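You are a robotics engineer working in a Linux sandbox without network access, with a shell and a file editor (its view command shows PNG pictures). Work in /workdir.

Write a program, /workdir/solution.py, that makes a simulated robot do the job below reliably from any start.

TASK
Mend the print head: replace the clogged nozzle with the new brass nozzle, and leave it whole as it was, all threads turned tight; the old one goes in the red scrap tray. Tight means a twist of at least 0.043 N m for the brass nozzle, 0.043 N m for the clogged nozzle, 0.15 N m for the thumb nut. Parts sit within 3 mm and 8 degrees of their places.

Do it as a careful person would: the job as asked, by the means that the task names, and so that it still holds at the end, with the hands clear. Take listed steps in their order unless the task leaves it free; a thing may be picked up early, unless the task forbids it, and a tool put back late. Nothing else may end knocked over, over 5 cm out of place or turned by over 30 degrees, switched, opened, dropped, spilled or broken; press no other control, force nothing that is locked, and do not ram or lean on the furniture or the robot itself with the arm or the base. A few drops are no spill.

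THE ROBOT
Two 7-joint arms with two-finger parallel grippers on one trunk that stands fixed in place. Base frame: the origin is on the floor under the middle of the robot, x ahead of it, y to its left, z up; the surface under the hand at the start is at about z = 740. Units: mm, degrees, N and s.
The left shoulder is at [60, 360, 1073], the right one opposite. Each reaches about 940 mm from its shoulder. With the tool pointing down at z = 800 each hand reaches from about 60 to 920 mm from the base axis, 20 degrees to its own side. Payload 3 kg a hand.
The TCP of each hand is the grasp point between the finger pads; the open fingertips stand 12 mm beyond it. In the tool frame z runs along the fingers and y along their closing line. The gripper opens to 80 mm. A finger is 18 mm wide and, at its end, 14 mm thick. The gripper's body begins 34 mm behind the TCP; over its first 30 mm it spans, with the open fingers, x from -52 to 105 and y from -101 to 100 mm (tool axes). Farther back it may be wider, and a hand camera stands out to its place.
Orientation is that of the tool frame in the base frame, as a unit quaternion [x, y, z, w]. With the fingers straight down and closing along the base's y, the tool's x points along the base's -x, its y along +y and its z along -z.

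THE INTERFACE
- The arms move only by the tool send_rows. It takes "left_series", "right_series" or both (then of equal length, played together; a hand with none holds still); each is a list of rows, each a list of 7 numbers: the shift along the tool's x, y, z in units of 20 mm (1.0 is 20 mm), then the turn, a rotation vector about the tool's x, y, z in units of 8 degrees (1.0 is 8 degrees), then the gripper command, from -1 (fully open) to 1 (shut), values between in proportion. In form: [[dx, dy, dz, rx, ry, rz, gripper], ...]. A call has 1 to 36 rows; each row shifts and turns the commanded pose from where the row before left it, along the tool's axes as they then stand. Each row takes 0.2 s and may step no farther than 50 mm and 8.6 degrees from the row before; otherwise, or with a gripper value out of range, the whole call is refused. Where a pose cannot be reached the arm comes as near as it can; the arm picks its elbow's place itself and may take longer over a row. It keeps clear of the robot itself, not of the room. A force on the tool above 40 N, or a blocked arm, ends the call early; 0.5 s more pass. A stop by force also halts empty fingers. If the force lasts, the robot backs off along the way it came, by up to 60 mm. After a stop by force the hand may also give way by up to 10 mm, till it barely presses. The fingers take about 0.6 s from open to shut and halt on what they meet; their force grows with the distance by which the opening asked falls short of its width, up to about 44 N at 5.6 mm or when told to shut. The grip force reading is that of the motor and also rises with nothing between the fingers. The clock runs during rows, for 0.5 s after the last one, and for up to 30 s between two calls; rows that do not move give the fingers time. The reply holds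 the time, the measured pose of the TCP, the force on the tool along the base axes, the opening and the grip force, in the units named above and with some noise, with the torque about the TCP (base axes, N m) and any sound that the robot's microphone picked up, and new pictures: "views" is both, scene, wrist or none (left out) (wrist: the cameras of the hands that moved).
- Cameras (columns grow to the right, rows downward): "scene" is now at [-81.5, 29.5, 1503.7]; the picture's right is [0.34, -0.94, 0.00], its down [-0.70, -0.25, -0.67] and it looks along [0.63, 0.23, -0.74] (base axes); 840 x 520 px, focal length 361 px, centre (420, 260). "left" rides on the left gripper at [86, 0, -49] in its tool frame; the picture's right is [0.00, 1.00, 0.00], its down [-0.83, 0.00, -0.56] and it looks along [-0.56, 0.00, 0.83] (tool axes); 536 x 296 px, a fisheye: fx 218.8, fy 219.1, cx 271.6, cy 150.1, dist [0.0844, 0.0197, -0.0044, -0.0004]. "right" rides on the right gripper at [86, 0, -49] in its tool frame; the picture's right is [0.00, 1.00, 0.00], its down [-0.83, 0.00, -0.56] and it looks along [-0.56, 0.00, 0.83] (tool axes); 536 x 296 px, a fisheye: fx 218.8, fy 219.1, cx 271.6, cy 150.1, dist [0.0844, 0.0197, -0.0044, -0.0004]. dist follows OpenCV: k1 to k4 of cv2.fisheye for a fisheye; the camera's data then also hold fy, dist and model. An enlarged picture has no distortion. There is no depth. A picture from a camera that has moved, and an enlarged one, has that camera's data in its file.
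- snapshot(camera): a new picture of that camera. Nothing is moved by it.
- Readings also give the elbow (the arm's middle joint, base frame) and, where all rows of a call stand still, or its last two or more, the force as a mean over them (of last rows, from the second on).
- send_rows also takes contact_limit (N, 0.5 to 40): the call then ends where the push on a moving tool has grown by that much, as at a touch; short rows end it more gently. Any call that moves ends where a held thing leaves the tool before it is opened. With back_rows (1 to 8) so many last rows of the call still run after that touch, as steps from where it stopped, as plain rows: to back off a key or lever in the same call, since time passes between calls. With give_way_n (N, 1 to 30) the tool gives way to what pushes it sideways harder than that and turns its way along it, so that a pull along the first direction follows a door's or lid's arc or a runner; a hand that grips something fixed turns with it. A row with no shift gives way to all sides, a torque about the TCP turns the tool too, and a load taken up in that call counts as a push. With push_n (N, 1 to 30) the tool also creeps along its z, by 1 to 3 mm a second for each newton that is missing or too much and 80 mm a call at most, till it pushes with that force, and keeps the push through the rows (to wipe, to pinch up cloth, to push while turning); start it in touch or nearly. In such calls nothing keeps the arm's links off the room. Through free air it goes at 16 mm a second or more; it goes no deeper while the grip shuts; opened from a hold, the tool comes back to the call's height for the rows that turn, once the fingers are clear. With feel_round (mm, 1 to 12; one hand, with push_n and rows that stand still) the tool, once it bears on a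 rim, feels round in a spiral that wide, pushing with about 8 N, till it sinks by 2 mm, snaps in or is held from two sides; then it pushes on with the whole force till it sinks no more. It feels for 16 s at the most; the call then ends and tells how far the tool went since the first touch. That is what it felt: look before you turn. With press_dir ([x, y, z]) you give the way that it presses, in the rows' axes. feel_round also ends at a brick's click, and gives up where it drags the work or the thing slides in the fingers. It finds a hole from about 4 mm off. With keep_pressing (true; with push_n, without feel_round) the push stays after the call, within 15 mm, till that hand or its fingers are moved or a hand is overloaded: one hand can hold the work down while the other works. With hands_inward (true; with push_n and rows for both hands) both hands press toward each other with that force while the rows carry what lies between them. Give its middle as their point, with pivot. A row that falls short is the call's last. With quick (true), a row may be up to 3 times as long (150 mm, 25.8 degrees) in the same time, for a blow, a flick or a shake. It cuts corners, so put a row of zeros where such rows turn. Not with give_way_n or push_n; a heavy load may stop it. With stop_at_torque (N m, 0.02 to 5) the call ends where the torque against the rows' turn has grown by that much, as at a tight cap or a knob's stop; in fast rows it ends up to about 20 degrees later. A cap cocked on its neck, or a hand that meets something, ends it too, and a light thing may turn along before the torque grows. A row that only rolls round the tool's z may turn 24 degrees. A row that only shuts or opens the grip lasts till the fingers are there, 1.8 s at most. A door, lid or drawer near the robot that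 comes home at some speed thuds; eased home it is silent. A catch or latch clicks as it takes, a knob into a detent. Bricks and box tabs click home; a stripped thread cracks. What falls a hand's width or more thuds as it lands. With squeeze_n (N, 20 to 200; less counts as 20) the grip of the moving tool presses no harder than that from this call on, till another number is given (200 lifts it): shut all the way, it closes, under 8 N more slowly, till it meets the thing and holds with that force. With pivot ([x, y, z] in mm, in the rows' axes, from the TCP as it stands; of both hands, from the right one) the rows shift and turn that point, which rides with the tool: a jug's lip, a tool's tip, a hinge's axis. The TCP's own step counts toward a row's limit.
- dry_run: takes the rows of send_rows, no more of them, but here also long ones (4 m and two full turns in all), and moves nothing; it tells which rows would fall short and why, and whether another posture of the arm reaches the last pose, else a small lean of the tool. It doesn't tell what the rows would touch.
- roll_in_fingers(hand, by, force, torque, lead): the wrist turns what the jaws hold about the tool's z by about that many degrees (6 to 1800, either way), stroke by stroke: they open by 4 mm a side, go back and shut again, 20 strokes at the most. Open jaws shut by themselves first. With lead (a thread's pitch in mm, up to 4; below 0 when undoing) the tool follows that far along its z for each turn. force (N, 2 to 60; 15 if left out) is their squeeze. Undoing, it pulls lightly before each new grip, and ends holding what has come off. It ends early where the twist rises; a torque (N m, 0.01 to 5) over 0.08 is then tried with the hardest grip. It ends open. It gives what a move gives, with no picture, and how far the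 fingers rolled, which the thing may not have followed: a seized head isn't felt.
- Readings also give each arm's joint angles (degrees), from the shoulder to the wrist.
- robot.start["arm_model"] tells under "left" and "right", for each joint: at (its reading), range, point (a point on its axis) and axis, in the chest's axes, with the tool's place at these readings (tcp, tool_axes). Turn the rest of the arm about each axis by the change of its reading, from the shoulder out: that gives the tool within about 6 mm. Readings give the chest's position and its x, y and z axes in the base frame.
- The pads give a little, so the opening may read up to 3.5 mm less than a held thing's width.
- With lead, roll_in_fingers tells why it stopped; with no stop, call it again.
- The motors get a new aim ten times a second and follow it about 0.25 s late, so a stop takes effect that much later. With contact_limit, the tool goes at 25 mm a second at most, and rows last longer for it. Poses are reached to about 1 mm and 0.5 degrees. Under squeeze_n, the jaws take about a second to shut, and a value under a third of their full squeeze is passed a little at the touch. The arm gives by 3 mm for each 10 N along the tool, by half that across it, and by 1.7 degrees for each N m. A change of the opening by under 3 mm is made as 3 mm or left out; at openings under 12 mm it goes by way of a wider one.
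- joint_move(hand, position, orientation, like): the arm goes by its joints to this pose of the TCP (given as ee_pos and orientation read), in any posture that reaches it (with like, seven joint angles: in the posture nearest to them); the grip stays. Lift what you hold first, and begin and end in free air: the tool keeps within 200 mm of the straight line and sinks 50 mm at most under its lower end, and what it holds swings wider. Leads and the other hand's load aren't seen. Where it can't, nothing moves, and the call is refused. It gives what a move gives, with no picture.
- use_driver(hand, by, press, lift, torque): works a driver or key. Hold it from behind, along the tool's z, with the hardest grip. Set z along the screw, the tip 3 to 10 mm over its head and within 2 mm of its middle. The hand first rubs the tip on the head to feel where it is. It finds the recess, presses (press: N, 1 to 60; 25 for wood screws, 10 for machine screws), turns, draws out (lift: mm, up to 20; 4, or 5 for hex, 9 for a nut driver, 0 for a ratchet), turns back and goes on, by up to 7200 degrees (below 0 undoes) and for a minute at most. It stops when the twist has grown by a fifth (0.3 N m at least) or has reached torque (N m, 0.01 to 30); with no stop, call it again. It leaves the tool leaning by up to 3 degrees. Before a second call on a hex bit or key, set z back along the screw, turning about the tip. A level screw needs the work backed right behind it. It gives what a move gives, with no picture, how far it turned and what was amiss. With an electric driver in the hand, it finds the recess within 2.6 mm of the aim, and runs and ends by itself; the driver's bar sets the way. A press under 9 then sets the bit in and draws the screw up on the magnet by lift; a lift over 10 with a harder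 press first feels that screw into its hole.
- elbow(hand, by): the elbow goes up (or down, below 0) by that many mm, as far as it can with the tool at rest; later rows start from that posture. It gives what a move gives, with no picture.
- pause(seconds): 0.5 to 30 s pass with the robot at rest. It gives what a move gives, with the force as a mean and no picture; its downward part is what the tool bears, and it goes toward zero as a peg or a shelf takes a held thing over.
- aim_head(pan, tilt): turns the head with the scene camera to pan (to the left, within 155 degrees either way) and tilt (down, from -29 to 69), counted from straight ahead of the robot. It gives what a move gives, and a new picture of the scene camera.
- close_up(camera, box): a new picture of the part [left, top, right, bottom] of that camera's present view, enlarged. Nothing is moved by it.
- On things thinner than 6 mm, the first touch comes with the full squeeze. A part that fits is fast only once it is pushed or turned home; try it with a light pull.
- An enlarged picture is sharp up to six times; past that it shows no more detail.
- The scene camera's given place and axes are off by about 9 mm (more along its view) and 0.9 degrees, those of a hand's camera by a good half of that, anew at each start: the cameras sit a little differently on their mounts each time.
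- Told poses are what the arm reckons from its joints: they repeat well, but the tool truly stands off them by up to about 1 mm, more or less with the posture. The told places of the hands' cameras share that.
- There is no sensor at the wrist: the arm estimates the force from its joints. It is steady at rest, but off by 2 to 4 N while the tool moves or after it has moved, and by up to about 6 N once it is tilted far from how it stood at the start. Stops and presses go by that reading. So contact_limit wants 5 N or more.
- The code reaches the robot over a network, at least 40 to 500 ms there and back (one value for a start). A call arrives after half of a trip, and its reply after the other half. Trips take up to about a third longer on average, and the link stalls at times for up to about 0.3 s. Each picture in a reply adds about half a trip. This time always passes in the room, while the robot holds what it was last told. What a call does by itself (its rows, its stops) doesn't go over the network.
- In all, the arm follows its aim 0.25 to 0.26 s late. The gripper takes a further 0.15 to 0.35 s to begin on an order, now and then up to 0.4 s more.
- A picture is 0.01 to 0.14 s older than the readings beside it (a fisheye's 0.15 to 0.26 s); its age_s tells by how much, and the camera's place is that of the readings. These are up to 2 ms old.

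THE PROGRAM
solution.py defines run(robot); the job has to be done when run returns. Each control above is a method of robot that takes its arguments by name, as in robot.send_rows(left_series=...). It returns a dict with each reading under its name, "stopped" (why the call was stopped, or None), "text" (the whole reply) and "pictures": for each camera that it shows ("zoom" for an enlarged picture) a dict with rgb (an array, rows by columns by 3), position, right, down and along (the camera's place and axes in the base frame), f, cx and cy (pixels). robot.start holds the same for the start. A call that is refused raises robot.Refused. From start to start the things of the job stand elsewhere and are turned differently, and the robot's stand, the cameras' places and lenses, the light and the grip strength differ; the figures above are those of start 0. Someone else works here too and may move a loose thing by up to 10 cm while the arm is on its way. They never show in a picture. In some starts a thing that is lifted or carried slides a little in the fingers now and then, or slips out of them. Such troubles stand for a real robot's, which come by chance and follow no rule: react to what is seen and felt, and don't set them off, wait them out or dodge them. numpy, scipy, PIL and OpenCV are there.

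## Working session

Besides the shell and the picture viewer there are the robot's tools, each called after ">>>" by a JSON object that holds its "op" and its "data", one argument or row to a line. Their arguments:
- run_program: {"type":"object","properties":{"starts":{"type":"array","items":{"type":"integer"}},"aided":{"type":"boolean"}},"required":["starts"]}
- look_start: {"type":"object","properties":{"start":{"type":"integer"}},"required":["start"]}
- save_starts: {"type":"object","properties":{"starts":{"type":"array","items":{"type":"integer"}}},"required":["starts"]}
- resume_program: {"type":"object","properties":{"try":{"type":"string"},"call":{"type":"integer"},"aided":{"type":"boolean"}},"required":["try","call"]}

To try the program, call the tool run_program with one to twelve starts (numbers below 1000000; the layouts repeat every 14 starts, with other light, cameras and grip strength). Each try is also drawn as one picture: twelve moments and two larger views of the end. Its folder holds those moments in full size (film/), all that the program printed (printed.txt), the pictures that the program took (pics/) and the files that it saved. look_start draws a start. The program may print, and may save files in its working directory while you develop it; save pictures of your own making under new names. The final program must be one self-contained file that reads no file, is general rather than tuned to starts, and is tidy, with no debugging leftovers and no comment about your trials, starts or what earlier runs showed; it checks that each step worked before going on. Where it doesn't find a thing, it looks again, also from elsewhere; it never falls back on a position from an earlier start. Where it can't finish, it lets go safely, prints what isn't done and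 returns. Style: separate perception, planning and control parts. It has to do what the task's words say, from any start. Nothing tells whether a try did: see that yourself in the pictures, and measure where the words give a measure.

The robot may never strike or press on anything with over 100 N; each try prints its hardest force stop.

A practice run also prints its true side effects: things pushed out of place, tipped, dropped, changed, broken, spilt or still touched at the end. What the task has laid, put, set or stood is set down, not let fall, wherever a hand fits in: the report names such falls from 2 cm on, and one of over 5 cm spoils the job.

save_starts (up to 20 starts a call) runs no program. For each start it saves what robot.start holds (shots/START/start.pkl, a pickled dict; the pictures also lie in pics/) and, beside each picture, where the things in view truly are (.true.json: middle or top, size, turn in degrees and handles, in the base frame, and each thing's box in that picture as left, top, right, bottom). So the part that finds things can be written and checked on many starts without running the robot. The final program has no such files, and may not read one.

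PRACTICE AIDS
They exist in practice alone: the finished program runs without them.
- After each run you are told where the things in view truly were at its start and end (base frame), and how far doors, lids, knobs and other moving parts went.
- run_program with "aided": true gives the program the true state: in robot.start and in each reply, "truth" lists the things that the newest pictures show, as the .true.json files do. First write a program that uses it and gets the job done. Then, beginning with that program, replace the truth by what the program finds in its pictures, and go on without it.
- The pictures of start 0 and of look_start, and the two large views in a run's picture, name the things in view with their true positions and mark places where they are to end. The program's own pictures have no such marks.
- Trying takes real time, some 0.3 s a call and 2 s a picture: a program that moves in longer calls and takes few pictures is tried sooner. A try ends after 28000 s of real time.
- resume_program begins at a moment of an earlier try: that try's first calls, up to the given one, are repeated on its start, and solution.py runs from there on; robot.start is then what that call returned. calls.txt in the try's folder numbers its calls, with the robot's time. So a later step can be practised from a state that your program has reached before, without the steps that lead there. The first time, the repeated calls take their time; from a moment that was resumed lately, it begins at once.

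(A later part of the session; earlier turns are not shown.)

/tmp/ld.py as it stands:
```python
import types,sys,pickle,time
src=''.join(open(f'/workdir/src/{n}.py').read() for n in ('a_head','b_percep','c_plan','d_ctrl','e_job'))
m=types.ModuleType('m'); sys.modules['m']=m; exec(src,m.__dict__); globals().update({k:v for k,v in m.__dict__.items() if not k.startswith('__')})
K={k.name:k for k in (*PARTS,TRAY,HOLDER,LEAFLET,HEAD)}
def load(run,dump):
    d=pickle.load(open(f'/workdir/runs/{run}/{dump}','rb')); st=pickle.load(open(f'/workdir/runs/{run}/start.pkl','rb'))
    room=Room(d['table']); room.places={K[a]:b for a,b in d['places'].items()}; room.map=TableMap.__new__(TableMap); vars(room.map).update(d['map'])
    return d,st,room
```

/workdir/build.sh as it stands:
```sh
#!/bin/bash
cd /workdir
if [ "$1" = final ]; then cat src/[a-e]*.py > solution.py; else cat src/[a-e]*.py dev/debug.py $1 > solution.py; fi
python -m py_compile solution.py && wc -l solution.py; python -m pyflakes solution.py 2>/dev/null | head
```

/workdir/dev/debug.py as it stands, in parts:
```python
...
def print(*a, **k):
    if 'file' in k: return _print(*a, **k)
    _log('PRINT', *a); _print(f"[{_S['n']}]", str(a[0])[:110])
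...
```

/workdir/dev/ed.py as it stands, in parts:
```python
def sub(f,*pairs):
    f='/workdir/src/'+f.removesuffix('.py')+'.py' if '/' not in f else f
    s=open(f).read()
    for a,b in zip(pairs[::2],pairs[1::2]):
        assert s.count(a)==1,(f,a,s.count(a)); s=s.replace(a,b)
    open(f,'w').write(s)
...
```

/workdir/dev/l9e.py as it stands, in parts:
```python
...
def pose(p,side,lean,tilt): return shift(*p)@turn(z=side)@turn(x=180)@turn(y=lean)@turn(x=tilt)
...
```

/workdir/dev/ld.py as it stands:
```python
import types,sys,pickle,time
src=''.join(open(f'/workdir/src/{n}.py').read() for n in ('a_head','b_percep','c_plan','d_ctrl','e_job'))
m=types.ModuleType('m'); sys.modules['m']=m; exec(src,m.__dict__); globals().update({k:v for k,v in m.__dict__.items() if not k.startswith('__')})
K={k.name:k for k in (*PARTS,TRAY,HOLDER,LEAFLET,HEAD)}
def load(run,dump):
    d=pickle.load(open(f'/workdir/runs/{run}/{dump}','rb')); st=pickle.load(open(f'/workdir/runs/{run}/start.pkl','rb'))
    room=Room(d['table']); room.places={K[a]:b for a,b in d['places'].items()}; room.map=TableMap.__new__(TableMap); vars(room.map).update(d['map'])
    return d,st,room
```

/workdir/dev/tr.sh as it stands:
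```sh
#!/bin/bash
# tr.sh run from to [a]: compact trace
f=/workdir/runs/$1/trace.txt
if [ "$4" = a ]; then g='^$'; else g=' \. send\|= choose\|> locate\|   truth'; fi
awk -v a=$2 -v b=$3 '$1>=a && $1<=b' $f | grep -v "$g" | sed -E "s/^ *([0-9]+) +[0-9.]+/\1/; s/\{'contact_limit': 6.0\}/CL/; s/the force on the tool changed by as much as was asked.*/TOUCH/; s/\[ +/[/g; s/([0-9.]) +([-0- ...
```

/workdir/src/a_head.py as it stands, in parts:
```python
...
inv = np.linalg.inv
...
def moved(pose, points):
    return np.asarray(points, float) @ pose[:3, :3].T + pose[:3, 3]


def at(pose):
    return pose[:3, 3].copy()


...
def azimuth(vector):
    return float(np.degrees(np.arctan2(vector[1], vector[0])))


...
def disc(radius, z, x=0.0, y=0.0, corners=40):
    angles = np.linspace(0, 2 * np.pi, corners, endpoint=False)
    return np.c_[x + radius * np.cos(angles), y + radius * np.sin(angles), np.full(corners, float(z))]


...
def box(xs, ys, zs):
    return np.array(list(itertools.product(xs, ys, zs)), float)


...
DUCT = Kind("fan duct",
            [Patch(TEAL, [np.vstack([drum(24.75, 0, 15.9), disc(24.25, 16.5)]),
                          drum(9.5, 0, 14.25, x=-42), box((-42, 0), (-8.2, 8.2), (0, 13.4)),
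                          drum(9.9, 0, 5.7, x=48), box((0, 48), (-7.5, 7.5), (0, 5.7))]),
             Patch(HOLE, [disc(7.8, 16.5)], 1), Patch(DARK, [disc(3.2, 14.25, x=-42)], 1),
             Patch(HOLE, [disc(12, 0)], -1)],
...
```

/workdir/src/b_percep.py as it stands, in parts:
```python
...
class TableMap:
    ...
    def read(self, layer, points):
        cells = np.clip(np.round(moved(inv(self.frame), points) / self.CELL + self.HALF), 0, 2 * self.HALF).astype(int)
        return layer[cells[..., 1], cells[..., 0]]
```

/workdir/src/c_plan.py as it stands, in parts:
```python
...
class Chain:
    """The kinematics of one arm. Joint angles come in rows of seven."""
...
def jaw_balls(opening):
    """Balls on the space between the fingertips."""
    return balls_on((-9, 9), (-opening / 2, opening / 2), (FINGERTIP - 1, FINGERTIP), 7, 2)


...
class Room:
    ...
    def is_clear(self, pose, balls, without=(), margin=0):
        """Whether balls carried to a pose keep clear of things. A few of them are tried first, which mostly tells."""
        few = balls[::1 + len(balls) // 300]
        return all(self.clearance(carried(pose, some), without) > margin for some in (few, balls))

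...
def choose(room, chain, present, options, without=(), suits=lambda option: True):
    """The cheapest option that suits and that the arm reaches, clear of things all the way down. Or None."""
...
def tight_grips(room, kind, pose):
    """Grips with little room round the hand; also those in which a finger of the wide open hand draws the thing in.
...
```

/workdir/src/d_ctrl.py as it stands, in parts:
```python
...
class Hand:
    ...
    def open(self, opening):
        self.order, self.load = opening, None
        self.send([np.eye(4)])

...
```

>>> {"op": "run_program", "data": {
  "starts": [219,149,166,177,127,171,178,150,136,129,122,108],
  "aided": true
}}

```text
start 219: the program ran to its end; ended at 1267 s after 496 calls; force stops 0; side effects: none; picture: runs/058_start219/film.png
truly, at the start (base frame, mm): fan duct middle [730.0, 53.0, 846.0], turned -90.0 degrees; brass nozzle middle [780.0, 12.0, 746.0], turned -47.0 degrees; thumb nut middle [730.0, 98.0, 852.0], turned -90.0 degrees; red scrap tray top [695.0, 276.0, 744.0], turned -83.0 degrees; red scrap tray middle [695.0, 276.0, 751.0], turned -83.0 degrees
truly, at the end (base frame, mm): fan duct middle [730.0, 53.0, 846.0], turned -90.0 degrees; thumb nut middle [730.0, 98.0, 852.0], turned 83.0 degrees; clogged nozzle middle [693.0, 278.0, 751.0], turned 119.0 degrees; red scrap tray top [695.0, 276.0, 744.0], turned -83.0 degrees
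[101] Setback: the thumb nut has slipped out of the fingers
[496] The print head is mended.
calls 496 time 1266.5 cpu 81

start 149: the program ran to its end; ended at 1494 s after 493 calls; force stops 0; side effects: none; picture: runs/058_start149/film.png
truly, at the start (base frame, mm): fan duct middle [730.0, 53.0, 846.0], turned -90.0 degrees; thumb nut middle [730.0, 98.0, 852.0], turned -90.0 degrees; red scrap tray top [695.0, 276.0, 744.0], turned -83.0 degrees; red scrap tray middle [695.0, 276.0, 751.0], turned -83.0 degrees
truly, at the end (base frame, mm): fan duct middle [730.0, 53.0, 846.0], turned -90.0 degrees; thumb nut middle [730.0, 98.0, 852.0], turned -23.0 degrees; clogged nozzle middle [699.0, 279.0, 751.0], turned 119.0 degrees; red scrap tray top [695.0, 276.0, 744.0], turned -83.0 degrees
[493] The print head is mended.
calls 493 time 1494.1 cpu 104

start 166: the program ran to its end; ended at 1175 s after 437 calls; force stops 1, the hardest at 40 N; side effects: none; picture: runs/058_start166/film.png
truly, at the start (base frame, mm): fan duct middle [730.0, -47.0, 846.0], turned -90.0 degrees; brass nozzle middle [819.0, 24.0, 746.0], turned -93.0 degrees; thumb nut middle [730.0, -2.0, 852.0], turned -90.0 degrees; red scrap tray top [692.0, 146.0, 744.0], turned -67.0 degrees; red scrap tray middle [692.0, 146.0, 751.0], turned -67.0 degrees
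truly, at the end (base frame, mm): fan duct middle [730.0, -48.0, 846.0], turned -90.0 degrees; brass nozzle middle [730.0, -50.0, 839.0], turned 103.0 degrees; thumb nut middle [730.0, -2.0, 852.0], turned -126.0 degrees; clogged nozzle middle [687.0, 135.0, 751.0], turned -29.0 degrees; red scrap tray top [692.0, 146.0, 744.0], turned -67.0 degrees
[437] The print head is mended.
calls 437 time 1174.8 cpu 42

start 177: the program ran to its end; ended at 1265 s after 451 calls; force stops 0; side effects: none; picture: runs/058_start177/film.png
truly, at the start (base frame, mm): fan duct middle [730.0, 53.0, 846.0], turned -90.0 degrees; brass nozzle middle [780.0, 12.0, 746.0], turned -47.0 degrees; silicone sock middle [730.0, 50.0, 840.0], turned -90.0 degrees; thumb nut middle [730.0, 98.0, 852.0], turned -90.0 degrees; red scrap tray top [695.0, 276.0, 744.0], turned -83.0 degrees; red scrap tray middle [695.0, 276.0, 751.0], turned -83.0 degrees
truly, at the end (base frame, mm): fan duct middle [730.0, 53.0, 846.0], turned -90.0 degrees; thumb nut middle [730.0, 98.0, 852.0], turned -16.0 degrees; clogged nozzle middle [692.0, 281.0, 751.0], turned 119.0 degrees; red scrap tray top [694.0, 276.0, 744.0], turned -83.0 degrees
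[451] The print head is mended.
calls 451 time 1265.2 cpu 88

start 127: the program ran to its end; ended at 1310 s after 467 calls; force stops 1, the hardest at 40 N; side effects: none; picture: runs/058_start127/film.png
truly, at the start (base frame, mm): fan duct middle [680.0, 53.0, 846.0], turned -90.0 degrees; brass nozzle middle [580.0, -33.0, 746.0], turned -104.0 degrees; thumb nut middle [680.0, 98.0, 852.0], turned -90.0 degrees; red scrap tray top [746.0, 204.0, 744.0], turned 170.0 degrees
truly, at the end (base frame, mm): fan duct middle [680.0, 53.0, 846.0], turned -90.0 degrees; brass nozzle middle [680.0, 50.0, 839.0], turned -139.0 degrees; thumb nut middle [680.0, 98.0, 852.0], turned -165.0 degrees; clogged nozzle middle [741.0, 187.0, 751.0], turned 122.0 degrees; red scrap tray top [747.0, 204.0, 744.0], turned 170.0 degrees
[467] The print head is mended.
calls 467 time 1309.6 cpu 52

start 171: the program ran to its end; ended at 1199 s after 410 calls; force stops 0; side effects: none; picture: runs/058_start171/film.png
truly, at the start (base frame, mm): fan duct middle [730.0, 3.0, 846.0], turned -90.0 degrees; brass nozzle middle [693.0, -147.0, 746.0], turned -84.0 degrees; thumb nut middle [730.0, 48.0, 852.0], turned -90.0 degrees; red scrap tray top [751.0, 150.0, 744.0], turned -161.0 degrees; red scrap tray middle [751.0, 150.0, 751.0], turned -161.0 degrees
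truly, at the end (base frame, mm): fan duct middle [730.0, 3.0, 846.0], turned -90.0 degrees; brass nozzle middle [730.0, 0.0, 839.0], turned -102.0 degrees; thumb nut middle [730.0, 48.0, 852.0], turned 75.0 degrees; clogged nozzle middle [755.0, 150.0, 751.0], turned 151.0 degrees; red scrap tray top [752.0, 150.0, 744.0], turned -161.0 degrees
[410] The print head is mended.
calls 410 time 1199.2 cpu 48

start 178: the program ran to its end; ended at 1379 s after 494 calls; force stops 0; side effects: none; picture: runs/058_start178/film.png
truly, at the start (base frame, mm): fan duct middle [780.0, 103.0, 846.0], turned -90.0 degrees; brass nozzle middle [708.0, 26.0, 746.0], turned -45.0 degrees; thumb nut middle [780.0, 148.0, 852.0], turned -90.0 degrees; red scrap tray top [703.0, 294.0, 744.0], turned -81.0 degrees; red scrap tray middle [703.0, 294.0, 751.0], turned -81.0 degrees
truly, at the end (base frame, mm): fan duct middle [780.0, 103.0, 846.0], turned -90.0 degrees; brass nozzle middle [780.0, 100.0, 839.0], turned -152.0 degrees; thumb nut middle [780.0, 148.0, 852.0], turned 5.0 degrees; clogged nozzle middle [715.0, 279.0, 750.0], turned -95.0 degrees; red scrap tray top [703.0, 294.0, 744.0], turned -81.0 degrees
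[311] Setback: the hand meets something on its way down to the fan duct
[331] Setback: the hand meets something on its way down to the fan duct
[348] Setback: the hand meets something on its way down to the fan duct
[494] The print head is mended.
calls 494 time 1378.8 cpu 97

start 150: the program ran to its end; ended at 1245 s after 472 calls; force stops 0; side effects: none; picture: runs/058_start150/film.png
truly, at the start (base frame, mm): fan duct middle [780.0, 103.0, 846.0], turned -90.0 degrees; brass nozzle middle [708.0, 26.0, 746.0], turned -45.0 degrees; thumb nut middle [780.0, 148.0, 852.0], turned -90.0 degrees; red scrap tray top [703.0, 294.0, 744.0], turned -81.0 degrees; red scrap tray middle [703.0, 294.0, 751.0], turned -81.0 degrees
truly, at the end (base frame, mm): fan duct middle [780.0, 103.0, 846.0], turned -90.0 degrees; brass nozzle middle [780.0, 100.0, 839.0], turned -157.0 degrees; thumb nut middle [780.0, 148.0, 852.0], turned 42.0 degrees; clogged nozzle middle [707.0, 298.0, 751.0], turned 121.0 degrees; red scrap tray top [703.0, 294.0, 744.0], turned -81.0 degrees
[472] The print head is mended.
calls 472 time 1244.8 cpu 51

start 136: the program ran to its end; ended at 1098 s after 399 calls; force stops 0; side effects: none; picture: runs/058_start136/film.png
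truly, at the start (base frame, mm): fan duct middle [780.0, 103.0, 846.0], turned -90.0 degrees; brass nozzle middle [708.0, 26.0, 746.0], turned -45.0 degrees; thumb nut middle [780.0, 148.0, 852.0], turned -90.0 degrees; red scrap tray top [703.0, 294.0, 744.0], turned -81.0 degrees; red scrap tray middle [703.0, 294.0, 751.0], turned -81.0 degrees
truly, at the end (base frame, mm): fan duct middle [780.0, 103.0, 846.0], turned -90.0 degrees; brass nozzle middle [780.0, 100.0, 839.0], turned -159.0 degrees; thumb nut middle [780.0, 148.0, 852.0], turned -165.0 degrees; clogged nozzle middle [704.0, 298.0, 751.0], turned 119.0 degrees; red scrap tray top [702.0, 294.0, 744.0], turned -81.0 degrees
[399] The print head is mended.
calls 399 time 1098.4 cpu 37

start 129: the program ran to its end; ended at 1060 s after 387 calls; force stops 0; side effects: none; picture: runs/058_start129/film.png
truly, at the start (base frame, mm): fan duct middle [730.0, 3.0, 846.0], turned -90.0 degrees; brass nozzle middle [693.0, -147.0, 746.0], turned -84.0 degrees; thumb nut middle [730.0, 48.0, 852.0], turned -90.0 degrees; red scrap tray top [751.0, 150.0, 744.0], turned -161.0 degrees; red scrap tray middle [751.0, 150.0, 751.0], turned -161.0 degrees
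truly, at the end (base frame, mm): fan duct middle [730.0, 3.0, 846.0], turned -90.0 degrees; brass nozzle middle [730.0, 0.0, 839.0], turned -168.0 degrees; thumb nut middle [730.0, 48.0, 852.0], turned 53.0 degrees; clogged nozzle middle [752.0, 149.0, 751.0], turned 180.0 degrees; red scrap tray top [752.0, 150.0, 744.0], turned -161.0 degrees
[387] The print head is mended.
calls 387 time 1059.9 cpu 30

start 122: the program ran to its end; ended at 1154 s after 435 calls; force stops 0; side effects: none; picture: runs/058_start122/film.png
truly, at the start (base frame, mm): fan duct middle [780.0, 103.0, 846.0], turned -90.0 degrees; brass nozzle middle [708.0, 26.0, 746.0], turned -45.0 degrees; thumb nut middle [780.0, 148.0, 852.0], turned -90.0 degrees; red scrap tray top [703.0, 294.0, 744.0], turned -81.0 degrees; red scrap tray middle [703.0, 294.0, 751.0], turned -81.0 degrees
truly, at the end (base frame, mm): fan duct middle [780.0, 103.0, 846.0], turned -90.0 degrees; brass nozzle middle [780.0, 100.0, 839.0], turned 180.0 degrees; thumb nut middle [780.0, 148.0, 852.0], turned 48.0 degrees; clogged nozzle middle [706.0, 296.0, 751.0], turned 120.0 degrees; red scrap tray top [703.0, 294.0, 744.0], turned -81.0 degrees
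[435] The print head is mended.
calls 435 time 1153.6 cpu 38

start 108: the program ran to its end; ended at 1259 s after 423 calls; force stops 0; side effects: none; picture: runs/058_start108/film.png
truly, at the start (base frame, mm): fan duct middle [780.0, 103.0, 846.0], turned -90.0 degrees; brass nozzle middle [708.0, 26.0, 746.0], turned -45.0 degrees; thumb nut middle [780.0, 148.0, 852.0], turned -90.0 degrees; red scrap tray top [703.0, 294.0, 744.0], turned -81.0 degrees; red scrap tray middle [703.0, 294.0, 751.0], turned -81.0 degrees
truly, at the end (base frame, mm): fan duct middle [780.0, 103.0, 846.0], turned -90.0 degrees; brass nozzle middle [780.0, 100.0, 839.0], turned -160.0 degrees; thumb nut middle [780.0, 148.0, 852.0], turned 54.0 degrees; clogged nozzle middle [705.0, 300.0, 751.0], turned 118.0 degrees; red scrap tray top [703.0, 294.0, 744.0], turned -81.0 degrees
[423] The print head is mended.
calls 423 time 1258.8 cpu 37
```

```bash
cd /workdir && for s in 219 149 177 166 127 171 178 150 136 129 122 108; do echo "== $s"; grep -B1 "squeeze_n" runs/058_start$s/trace.txt | grep -A1 "= descend" | grep -v "^--" | paste - - | sed -E 's/ +/ /g' | awk '{print}' | sed -E 's/q\[[^]]*\]>//; s/\{.squeeze_n.: ([0-9.]+)\}.* w ([0-9.]+) F/SQ\1 w\2/' | grep -v -E "w(2[0-4]|4[6-9])\.[0-9] \[" | cut -c1-150; grep "40 N" runs/058_start$s/trace.txt | sed -E 's/ +/ /g' | cut -c1-150; done
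```

```text
== 219
 269 665.4 = descend -> <c10.5 [796.3 -22.9 755.1] s94 l40 w49  	 270 667.0 . send r 1 SQ200.0 w14.2 [0.6 0.4 1.5] 
 295 720.7 = descend -> <c0.1 [631.8 -45.2 755.1] s-158 l-10 w27  	 296 721.9 . send l 1 SQ200.0 w11.8 [-3.3 0.3 2.6] 
 358 950.3 = descend -> <c0.3 [630.7 29.8 762.4] s150 l0 w34  	 359 952.1 . send l 1 SQ20 w15.0 [-1.1 -0.7 3. ] 
== 149
 229 680.9 = descend -> <c7.8 [784.9 -20.5 755.1] s-75 l-20 w51  	 230 682.9 . send r 1 SQ20 w36.0 [-0.2 -5.3 -0.5] 
 259 745.8 = descend -> <c1.1 [603.6 225.1 753.9] s122 l0 w27  	 260 747.2 . send l 1 SQ200.0 w11.6 [0.6 0.4 2.6] 
 334 996.4 = descend -> <c1.1 [727.9 159.3 761.9] s-130 l10 w34  	 335 998.8 . send l 1 SQ20 w15.7 [-0.7 0.6 2.5] 
 359 1059.9 = descend -> <c0.5 [627.1 162.4 762.1] s135 l-0 w34  	 360 1062.0 . send l 1 SQ20 w15.4 [ 0. -0.7 3.5] 
== 177
 224 668.5 = descend -> <c14.3 [807. 11.5 754.7] s-30 l10 w80  	 225 670.1 . send l 1 SQ200.0 w8.1 [-0.6 1.5 -0.3] 
 246 723.3 = descend -> <c0.7 [615.1 -33.7 754.7] s-120 l-10 w27  	 247 724.6 . send l 1 SQ200.0 w11.8 [-1.9 2.6 0.9] 
 315 928.5 = descend -> <c0.3 [629.6 29.2 761.9] s150 l0 w34  	 316 930.5 . send l 1 SQ20 w15.7 [-2.2 1. 1.2] 
== 166
 200 569.8 = descend -> <c5.8 [819.1 33.1 755.1] s-77 l40 w33  	 201 571.0 . send l 1 SQ200.0 w11.6 [ 1.5 -3.3 -2.2] 
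 227 640.8 = descend -> <c0.4 [634.8 -15.2 754.7] s-152 l-5 w27  	 228 642.0 . send r 1 SQ200.0 w11.6 [-1.3 0.4 -0.1] 
 297 842.4 = descend -> <c0.3 [630.7 -89.3 762.2] s-150 l-0 w34  	 298 844.2 . send r 1 SQ20 w15.6 [-2.8 -0.6 3.9] the force on the tool passed its li
 298 844.2 . send r 1 {'squeeze_n': 20} [630.7 -88.7 763.8] s-150 l-0 w 15.6 F [-2.8 -0.6 3.9] the force on the tool passed its limit at 40 N (the rea
== 127
 203 591.2 = descend -> <c0.9 [581.1 -27.2 755. ] s-104 l-10 w27  	 204 592.6 . send r 1 SQ200.0 w11.5 [-0.2 0.2 0.9] 
 225 647.3 = descend -> <c0.8 [582. -43.8 754.2] s178 l-0 w27  	 226 648.6 . send r 1 SQ200.0 w11.8 [0.5 0.4 0.9] 
 292 873.3 = descend -> <c0.3 [580.4 49.9 762.3] s-150 l-0 w34  	 293 875.5 . send r 1 SQ20 w14.9 [1.2 0.7 0.4] the force on the tool passed its limit
 293 875.5 . send r 1 {'squeeze_n': 20} [580. 49.3 762.7] s-150 l0 w 14.9 F [1.2 0.7 0.4] the force on the tool passed its limit at 40 N (the reading 
== 171
 191 595.3 = descend -> <c5.1 [ 693.4 -146.4 755.3] s-170 l-20 w51  	 192 597.0 . send l 1 SQ20 w36.1 [-2.9 -1.9 -1.5] 
 214 650.6 = descend -> <c0.8 [612.6 162.5 754.1] s146 l-0 w27  	 215 652.1 . send l 1 SQ200.0 w12.0 [-1.6 1.9 -0.2] 
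 280 857.7 = descend -> <c0.4 [629.4 220.1 762.2] s180 l-0 w34  	 281 859.5 . send l 1 SQ20 w15.8 [-1.6 -1. 0.7] 
== 178
 191 558.9 = descend -> <c3.5 [702.3 29.9 755.2] s171 l-10 w41  	 192 560.2 . send l 1 SQ200.0 w13.9 [ 0.1 -0.4 0.1] 
 208 598.0 = descend -> <c0.3 [758.7 420.5 755.2] s-175 l-10 w27  	 209 599.3 . send l 1 SQ200.0 w11.7 [-0.6 1.2 0.9] 
 272 809.2 = descend -> <c0.4 [680.6 99.1 762.6] s165 l-0 w34  	 273 811.3 . send l 1 SQ20 w15.1 [0.1 1. 2.8] 
== 150
 189 549.3 = descend -> <c3.5 [702.8 30.3 755.6] s171 l-10 w41  	 190 550.6 . send l 1 SQ200.0 w11.6 [0. 0.8 1.8] 
 212 592.5 = descend -> <c0.1 [779.9 399.5 755.6] s-150 l-10 w27  	 213 593.7 . send l 1 SQ200.0 w11.6 [0.4 0.3 1.8] 
 288 818.1 = descend -> <c0.4 [659.8 100. 762.8] s165 l-0 w34  	 289 820.5 . send l 1 SQ20 w15.4 [-0.4 -0.2 1.2] 
== 136
 178 523.2 = descend -> <c3.5 [702.7 30.5 755.2] s170 l-10 w41  	 179 524.6 . send l 1 SQ200.0 w13.6 [ 0.5 -1.1 -0.7] 
 195 560.7 = descend -> <c0.3 [741.5 420. 755.2] s-151 l-10 w27  	 196 562.0 . send l 1 SQ200.0 w11.9 [ 0.2 -0.4 0.4] 
 263 779.1 = descend -> <c0.4 [660.5 180. 762.5] s165 l-0 w34  	 264 780.8 . send l 1 SQ20 w15.1 [ 1.4 -0.8 0.2] 
== 129
 192 542.7 = descend -> <c5.0 [ 693. -141.3 754.7] s97 l-5 w20  	 193 543.7 . send l 1 SQ200.0 w11.5 [-0.2 0. -0.7] 
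 253 750.7 = descend -> <c0.3 [630.3 19.9 762.4] s150 l0 w34  	 254 752.1 . send l 1 SQ20 w15.7 [ 2.3 -1.2 -0.2] 
== 122
 224 582.6 = descend -> <c3.1 [703.1 30.2 754.8] s166 l-10 w39  	 225 584.0 . send l 1 SQ200.0 w13.6 [1.6 0.8 1.2] 
 242 622.7 = descend -> <c0.1 [780.5 417.7 754.8] s-171 l-10 w27  	 243 623.9 . send l 1 SQ200.0 w11.8 [1.2 0. 1.5] 
 315 845.2 = descend -> <c0.4 [659.8 99. 762.2] s165 l-0 w34  	 316 847.3 . send l 1 SQ20 w15.2 [-0.4 -0.2 0.8] 
== 108
 200 621.6 = descend -> <c3.5 [702.3 29.9 755.3] s171 l-10 w41  	 201 623.3 . send l 1 SQ200.0 w11.6 [-0.2 0.2 0.6] 
 224 672.5 = descend -> <c0.4 [738.3 419.9 755. ] s-149 l-5 w27  	 225 674.0 . send l 1 SQ200.0 w11.6 [1.1 0.5 0.5] 
 297 906.7 = descend -> <c0.3 [659.9 98.6 762.6] s165 l0 w34  	 298 909.0 . send l 1 SQ20 w15.6 [ 0.5 -0.3 0.4] 
```

```bash
cd /workdir && W=190 dev/tr.sh 058_start178 296 372 a | grep -v "choose\| \. send . [12] [^C]" | grep -v "truth \[.*mine" | cut -c1-190 | head -120
```

```text
298    > locate left duct
299     = search pic300 duct 740.78  -> ((0.91 [665.7 76.7 740.7]z[0 0 100]y92) (0.05 [678.3 63.3 757.3]z[0 0 -100]y68) (0.04 [660.7 65.3 757.3]z[0 0 -100]y102) (0.04 [660.6 67.1 740.8]z[0 0
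299     > locate left duct False
300        located [665.8 76.8 740.7]z[0 0 100]y92 truth [666.0, 80.0, 748.0] -88.0 0
300       located [665.8 76.8 740.7]z[0 0 100]y92 truth [666.0, 80.0, 748.0] -88.0 0
300  = pick  -> False
300  > fetch duct (left right)
300   > pick_anyhow duct (left right)
300    > pick left duct any_grips
300     > descend left duct .
300    = pick  -> False
300    > pick right duct any_grips
300     > descend right duct .
300    = pick  -> False
300    > pick left duct tight_grips
300     > descend left duct .
301      . send l 17  [665.5 76.3 866.1] s140 l0 w 56.7 F [0. 0.6 1.1] [19 35 7  99 -6 46 -11]
302      > locate left duct
303         located [666.6 76.4 740.7]z[0 0 100]y92 truth [666.0, 80.0, 748.0] -88.0 0
305      > locate left duct
306         located [666.7 76.7 740.7]z[0 0 100]y92 truth [666.0, 80.0, 748.0] -88.0 0
309       . send l 27 CL [660.3 66.1 758.8] s150 l0 w 79.6 F [-0.5 1. 1.1] [22 47 5 96 -6 37 -1]
310       . send l 4 CL [661.2 66. 758.1] s150 l0 w 79.6 F [1.9 0.7 2.2]   TOUCH
311       . send l 4 CL [660.7 65.8 758.2] s150 l-0 w 79.8 F [0.2 3.2 1.]   TOUCH
311      = lower left [660.5 66.1 754.4]z[0 0 -100]y150 2 -> 3.82
311     ! descend Setback('the hand meets something on its way down to the fan duct')
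311    ! pick Setback('the hand meets something on its way down to the fan duct')
311   ! pick_anyhow Setback('the hand meets something on its way down to the fan duct')
311  ! fetch Setback('the hand meets something on its way down to the fan duct')
311 ! put_on Setback('the hand meets something on its way down to the fan duct')
311 PRINT Setback: the hand meets something on its way down to the fan duct
311 > back_off
312  . send l 6  [660. 66.4 792.5] s150 l0 w 79.6 F [0.1 0.1 1.1]
312 > take_stock
313  . send l 12  [720. 100.7 1025.9] s180 l-0 w 79.6 F [0.2 0.5 -0.6]
317  > locate left tray
318     located [702.8 289.9 741.1]z[0 0 100]y99 truth [703.0, 294.0, 751.0] -81.0 0
318  > locate left duct
319     located [667.8 76.7 740.8]z[0 0 100]y92 truth [667.0, 80.0, 748.0] -88.0 0
319  > locate left nut
320   = search pic321 nut 740.78  -> ((0.61 [680.2 160.2 740.8]z[0 0 100]y92) (0.61 [680.1 160.2 740.8]z[0 0 100]y47) (0.50 [681.5 161.8 757.9]z[0 0 -100]y49) (0.47 [681.4 161.7 757.9]z[0 0 
320     located [680.1 160.2 740.8]z[0 0 100]y92 truth [680.0, 160.0, 748.0] 47.0 0
320  > locate left clogged
321   = search pic322 clogged 744.78  -> ((0.52 [698.1 280.7 751.3]z[99 -17 0]y171) (0.40 [698.4 279.2 751.3]z[100 6   0]y2) (0.33 [745.6 277.7 751.3]z[-100 -5 0]y-177) (0.02 [768.2 258.2 75
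321     located [696.9 280.8 751.3]z[99 -11 0]y-138 truth [715.0, 279.0, 750.0] -95.0 90
321 > put_on duct
321  > pick left duct .
321   > descend left duct .
321  = pick  -> False
321  > fetch duct (left right)
321   > pick_anyhow duct (left right)
321    > pick left duct any_grips
321     > descend left duct .
321    = pick  -> False
321    > pick right duct any_grips
321     > descend right duct .
321    = pick  -> False
321    > pick left duct tight_grips
321     > descend left duct .
322      . send l 8  [673.7 88. 866.3] s150 l0 w 79.6 F [-0.7 0.6 2.5]
324      > locate left duct
325         located [667.3 76.5 740.8]z[0 0 100]y92 truth [667.0, 80.0, 748.0] -88.0 0
328      > locate left duct
329         located [667.5 76.6 740.8]z[0 0 100]y92 truth [667.0, 80.0, 748.0] -88.0 0
330       . send l 27 CL [667.3 76.5 766.5] s150 l-0 w 55.6 F [-0.3 -0.2 2.2] [21 47 5 97 -6 37 -2]  TOUCH
331       . send l 2 CL [667.8 76.1 766.6] s150 l-0 w 55.6 F [0.6 0.9 0.4]   TOUCH
331      = lower left [667.5 76.6 754.4]z[0 0 -100]y150 2 -> 12.22
331     ! descend Setback('the hand meets something on its way down to the fan duct')
331    ! pick Setback('the hand meets something on its way down to the fan duct')
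331   ! pick_anyhow Setback('the hand meets something on its way down to the fan duct')
331  ! fetch Setback('the hand meets something on its way down to the fan duct')
331 ! put_on Setback('the hand meets something on its way down to the fan duct')
331 PRINT Setback: the hand meets something on its way down to the fan duct
331 > back_off
332  . send l 6  [666.6 76.3 800.9] s150 l0 w 55.6 F [0. 0.1 0.1]
332 > take_stock
333  . send l 11  [720.6 99.5 1025.2] s-180 l-0 w 55.6 F [0.8 1.6 1.3]
334  > locate left tray
335     located [703.3 289.5 741.5]z[-1 -1 100]y99 truth [703.0, 294.0, 751.0] -81.0 0
335  > locate left duct
336     located [669.6 75.5 741.]z[0 0 100]y92 truth [668.0, 79.0, 748.0] -89.0 0
336  > locate left nut
337   = search pic338 nut 740.78  -> ((0.61 [680.7 160. 740.8]z[0 0 100]y91) (0.58 [680.7 160. 740.8]z[0 0 100]y47) (0.49 [681.9 161.6 757.9]z[0 0 -100]y94) (0.47 [682. 161.7 757.9]z[0 0 -10
337     located [680.7 160. 740.8]z[0 0 100]y91 truth [680.0, 160.0, 748.0] 47.0 0
337  > locate left clogged
338   = search pic339 clogged 744.78  -> ((0.55 [698.7 280.6 751.3]z[99 -17 0]y171) (0.39 [698.9 279.1 751.3]z[100 6   0]y1) (0.34 [746.4 277.1 751.3]z[-100 -4 0]y-178) (0.01 [766.7 261.2 75
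338     located [697.5 280.7 751.3]z[99 -11 0]y-158 truth [715.0, 279.0, 750.0] -95.0 90
338 > put_on duct
338  > pick left duct .
338   > descend left duct .
338  = pick  -> False
338  > fetch duct (left right)
338   > pick_anyhow duct (left right)
338    > pick left duct any_grips
338     > descend left duct .
338    = pick  -> False
338    > pick right duct any_grips
338     > descend right duct .
338    = pick  -> False
338    > pick left duct tight_grips
338     > descend left duct .
339      . send l 8  [675. 86.2 867.4] s150 l0 w 79.6 F [0.3 1.9 1.2]
341      > locate left duct
342         located [668.8 75.5 740.9]z[0 0 100]y92 truth [668.0, 79.0, 748.0] -89.0 0
347       . send l 27 CL [675.5 85.7 766.3] s150 l0 w 79.6 F [-0.1 0.6 0.5] [20 47 5 95 -5 38 -3]  TOUCH
348       . send l 2 CL [675.3 85.5 766.4] s150 l-0 w 79.6 F [-0.2 1.6 0.4]   TOUCH
348      = lower left [674.9 86.2 754.4]z[0 0 -100]y150 2 -> 12.02
348     ! descend Setback('the hand meets something on its way down to the fan duct')
348    ! pick Setback('the hand meets something on its way down to the fan duct')
348   ! pick_anyhow Setback('the hand meets something on its way down to the fan duct')
348  ! fetch Setback('the hand meets something on its way down to the fan duct')
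348 ! put_on Setback('the hand meets something on its way down to the fan duct')
348 PRINT Setback: the hand meets something on its way down to the fan duct
348 > back_off
349  . send l 6  [675. 86. 800.9] s150 l-0 w 79.6 F [0.4 0.8 0.]
349 > take_stock
350  . send l 11  [719.7 99. 1025.7] s180 l-0 w 79.6 F [0.8 0.9 -0.2]
355  > locate left tray
356     located [703. 289.3 741.6]z[-1 -1 100]y99 truth [703.0, 294.0, 751.0] -81.0 0
356  > locate left duct
```

```bash
cd /workdir && W=150 dev/tr.sh 058_start178 356 430 | grep -v "locate\|search\|descend left duct \.\|descend right" | cut -c1-150 | head -40; sed -n 150,176p src/a_head.py; grep -n -A4 "^def box" src/a_head.py; sed -n 205,208p src/a_head.py
```

```text
359 > put_on duct
359  > pick left duct .
359  = pick  -> False
359  > fetch duct (left right)
359   > pick_anyhow duct (left right)
359    > pick left duct any_grips
359    = pick  -> False
359    > pick right duct any_grips
359    = pick  -> False
359    > pick left duct tight_grips
370      = lower left [661.7 85.6 754.4]z[0 0 -100]y-145 2 -> -0.48
370     = descend  -> <c1.6 [661.7 85.6 754.4] s-145 l0 w80 q[24,34,1,101,-1,45,60]>
372    = pick  -> True
372   = pick_anyhow  -> left
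372  = fetch  -> left
372  > put_aside left left
372   > set_down left plan
376    = in_hand pic377 duct [-0.6 -0. 13.7]z[0 0 -100]y124 -> ([-0.6 -0.3 13.7]z[0 0 -100]y128 True)
379    = lower left [679.6 80. 753.]z[0 0 -100]y158 4 -> 1.69
381   = set_down  -> True
382  > pick left duct .
388    = lower left [678.5 76.3 756.2]z[0 0 -100]y-150 2 -> -0.22
388   = descend  -> <c1.2 [678.5 76.3 756.2] s-150 l-0 w62 q[24,45,1,95,-1,40,55]>
390  = pick  -> True
390  > seat left duct
391   = in_hand pic392 duct [-0.3 0. 15.1]z[0 0 -100]y180 -> ([-0.3 -0.4 15.1]z[0 0 -100]y180 True)
394   = in_hand pic395 duct [-0.3 -0.4 15.1]z[0 0 -100]y180 -> ([-0.3 -0.1 15.1]z[0 0 -100]y174 True)
403   = lower left [779.8 99.4 852.9]z[0 0 -100]y-96 3 2 -> 1.44
403  = seat  -> True
403  > fasten left duct
407   > inspect_seat left duct
408    = on_seat pic409 duct [779.9 99.7 838.8]z[0 0 100]y90 -> (-0.08 0.63)
408   = inspect_seat  -> -0.08
408 > put_on nut
408  > pick left nut .
408   > descend left nut .
420    = lower left [679.4 160.2 759.7]z[0 0 -100]y-178 2 -> -1.00
420   = descend  -> <c0.0 [679.4 160.2 759.7] s-178 l-0 w37 q[18,41,0,103,0,36,20]>
422  = pick  -> True
422  > seat left nut
    thread: float = 0.0         # how far above its seat the thread starts
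    torque: float = 0.0         # N m, to tighten it with
    corners: np.ndarray = field(init=False)

    def __post_init__(self):
        self.corners = np.vstack([piece for patch in self.shape for piece in patch.pieces])
        if self.solids is None:
            self.solids = [(np.eye(4), *np.c_[self.corners.min(axis=0), self.corners.max(axis=0)])]


ANY_YAW, ONE_YAW = range(0, 360, 15), (0,)
PITCH = 0.8


def lying(radius, middle):
    """A round part on its side, its top toward x."""
    return shift(z=radius) @ turn(y=90) @ shift(z=-middle)


def overturned(height):
    return shift(z=height) @ turn(x=180)


def upright_boxes(*spans):
    return [(np.eye(4), *span) for span in spans]


96:def box(xs, ys, zs):
97-    return np.array(list(itertools.product(xs, ys, zs)), float)
98-
99-
100-@dataclass
            upright_boxes(((-24, 24), (-24, 24), (0, 16.5)), ((-52, 0), (-10, 10), (0, 14.3)),
                          ((0, 58), (-10, 10), (0, 6))),
            seat=shift(z=98), grip=15.5, entry=19)
PARTS = (DUCT, SOCK, NUT, *NOZZLES)
```

```bash
cd /workdir && grep -n "convexHull\|\.corners" src/a_head.py src/b_percep.py | cut -c1-150; cat > dev/lw2.py <<'E'
exec(open('/workdir/dev/ld.py').read())
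d,st,room=load('058_start178','dump_311_setback.pkl')
c=Chain(st,'left'); q=d['hands']['left']['joints']; P=room.places[DUCT]
# dense outline for checking
pts=np.vstack([disc(24.75,0),box(range(-50,1,1),(-8.2,8.2),(0,)),box(range(0,57),(-7.5,7.5),(0,))])
G=tight_grips(room,DUCT,P); bad=0
def hit(o):
    p=moved(inv(o.pose)@P,pts); p=p[np.abs(p[:,0])<9]; return np.abs(p[:,1]).max()>o.opening/2
G0=[o for o in G if abs(o.pose[2,2])>0.999]
print(len(G0),'upright options,',sum(map(hit,G0)),'land on the duct')
o=choose(room,c,q,G,[DUCT],lambda o: room.is_clear(o.pose,jaw_balls(o.opening),[DUCT])); print(at(o.pose).round(1),azimuth(o.pose[:3,0]),o.opening,hit(o))
E
python dev/lw2.py; python - <<'E'
exec(open('dev/ed.py').read())
sub('a_head','box((-42, 0), (-8.2, 8.2), (0, 13.4))','box(range(-42, 1, 3), (-8.2, 8.2), (0, 13.4))','box((0, 48), (-7.5, 7.5), (0, 5.7))','box(range(0, 49, 3), (-7.5, 7.5), (0, 5.7))')
E
python dev/lw2.py
```

```text
src/a_head.py:155:        self.corners = np.vstack([piece for patch in self.shape for piece in patch.pieces])
src/a_head.py:157:            self.solids = [(np.eye(4), *np.c_[self.corners.min(axis=0), self.corners.max(axis=0)])]
src/b_percep.py:64:            hull = cv2.convexHull(np.clip(self.pixels(piece), -2e4, 2e4).astype(np.float32))
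src/b_percep.py:94:            hull = cv2.convexHull(pixels.astype(np.float32), returnPoints=False)[:, 0]
src/b_percep.py:399:        top = cv2.fillConvexPoly(np.zeros_like(wood), cv2.convexHull(stretch.astype(np.int32)), 1)
1848 upright options, 136 land on the duct
[660.5  66.1 754.4] 150.0 80 True
1752 upright options, 0 land on the duct
[658.   85.4 754.4] -135.0 80 False
```

```bash
cd /workdir && sed -n 55,125p src/b_percep.py; grep -n "corners" src/c_plan.py | cut -c1-140; awk 'length>120' src/*.py
```

```text
        return at(self.eye) + ray * (z - self.eye[2, 3]) / min(ray[2], -1e-3)

    def shows(self, pixels, margin=0):
        return np.all((pixels >= margin) & (pixels <= self.size - 1 - margin), axis=-1)

    def mask(self, pieces):
        """The pixels covered by convex pieces given in the camera's frame."""
        mask = np.zeros(self.rgb.shape[:2], np.uint8)
        for piece in pieces:
            hull = cv2.convexHull(np.clip(self.pixels(piece), -2e4, 2e4).astype(np.float32))
            cv2.fillConvexPoly(mask, np.round(hull * 8).astype(np.int32), 1, shift=3)
        return mask

    def hidden(self, others=()):
        """The pixels covered by the camera's own hand and by other pieces, given in the base frame."""
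        own = [] if self.tool is None else [moved(self.tool, piece) for piece in hand_pieces(self.opening)]
        return self.mask([moved(inv(self.eye), piece) for piece in [*own, *others]])


def sample(image, pixels):
    pixels = np.asarray(pixels, np.float32)
    grid = pixels.reshape(len(pixels), -1, 2)
    values = cv2.remap(image, grid[..., 0], grid[..., 1], cv2.INTER_LINEAR, borderMode=cv2.BORDER_REPLICATE)
    return values.reshape(pixels.shape[:-1] + image.shape[2:])


def outline(view, shape, seen, hidden, spacing=4):
    """Points on the visible outline of a shape whose pose in the camera's frame is seen; their normals and cues;
    and which of them belong to flat marks."""
    found, in_front = [np.zeros((0, 9))], np.zeros_like(hidden)
    for patch in shape:
        if patch.facing * (inv(seen)[2, 3] - patch.pieces[0][0, 2]) < 0.2 * abs(patch.facing) * length(at(seen)):
            continue
        pieces = [moved(seen, piece) for piece in patch.pieces]
        inside = view.mask(pieces)
        if not patch.facing:
            inside = in_front = inside | in_front
        for local, piece in zip(patch.pieces, pieces):
            pixels = view.pixels(piece)
            hull = cv2.convexHull(pixels.astype(np.float32), returnPoints=False)[:, 0]
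            sides = pixels[np.roll(hull, -1)] - pixels[hull]
            spans = np.linalg.norm(sides, axis=1) + 1e-6
            ends = np.cumsum(spans)
            along = np.arange(0, ends[-1], max(spacing, ends[-1] / 400))
            side = np.searchsorted(ends, along)
            share = 1 - (ends[side] - along) / spans[side]
            points = local[hull[side]] + share[:, None] * (local[np.roll(hull, -1)[side]] - local[hull[side]])
            normals = sides[side, ::-1] * (1, -1) / spans[side, None]
            here = view.pixels(moved(seen, points))
            keep = view.shows(here, 5) & (sample(inside, here + 2 * normals) == 0)
            keep &= (sample(hidden, here + 3 * normals) == 0) & (sample(hidden, here - 3 * normals) == 0)
            found.append(np.c_[points, normals, np.tile((*patch.colour.cue, patch.facing), (len(points), 1))][keep])
    found = np.vstack(found)
    return found[:, :3], found[:, 3:5], found[:, 5:8], found[:, 8] != 0


def edge_offsets(view, pixels, normals, cues, reach):
    """How far along each normal the cue falls most steeply, and how steeply."""
    steps = np.arange(-reach - 2, reach + 2.1, 0.5)
    levels = np.einsum("nmc,nc->nm", sample(view.tones, pixels[:, None] + steps[:, None] * normals[:, None]), cues)
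    fall, steps = levels[:, :-4] - levels[:, 4:], steps[2:-2]
    favoured = np.sqrt(np.maximum(fall, 0)) * np.exp(-0.5 * (steps / reach) ** 2)
    favoured[:, 1:-1] *= (fall[:, 1:-1] >= fall[:, :-2]) & (fall[:, 1:-1] >= fall[:, 2:])
    best, rows = favoured[:, 1:-1].argmax(axis=1) + 1, np.arange(len(pixels))
    before, peak, after = (fall[rows, best + k] for k in (-1, 0, 1))
    fine = np.clip(0.25 * (after - before) / np.maximum(2 * peak - before - after, 1e-6), -0.25, 0.25)
    return steps[best] + fine, np.where(favoured[rows, best] > 0, peak, 0)


@dataclass
class Sight:
128:    corners = moved(held, load.corners[::3]) if load else np.zeros((0, 3))
129:    return np.vstack([tool_balls(round(opening)), jaw_balls(opening), np.c_[corners, np.full(len(corners), 4)]])
313:    options, size = [], np.ptp(kind.corners[:, 2])
355:    corners = moved(pose, kind.corners) - middle
359:        extent = corners[np.abs(corners @ heading(side) - offset) < 12] @ closing
381:    corners = moved(pose, kind.corners) - middle
387:        back = 3 - np.min(corners[np.abs(corners @ across - offset) < 12] @ facing)
421:    return shift(z=room.floor_at(spot) - moved(pose, kind.corners)[:, 2].min()) @ pose
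462:        space = room.space(np.vstack([moved(option.target, kind.corners[::9]) for option in options]))
```

```bash
cd /workdir && ./build.sh final && cp solution.py dev/final_v3.py && tail -3 solution.py && grep -c -i -E "truth|base64|debug|pickle|imwrite" solution.py
```

```text
1856 solution.py

def run(robot):
    Job(robot).run()
0
```

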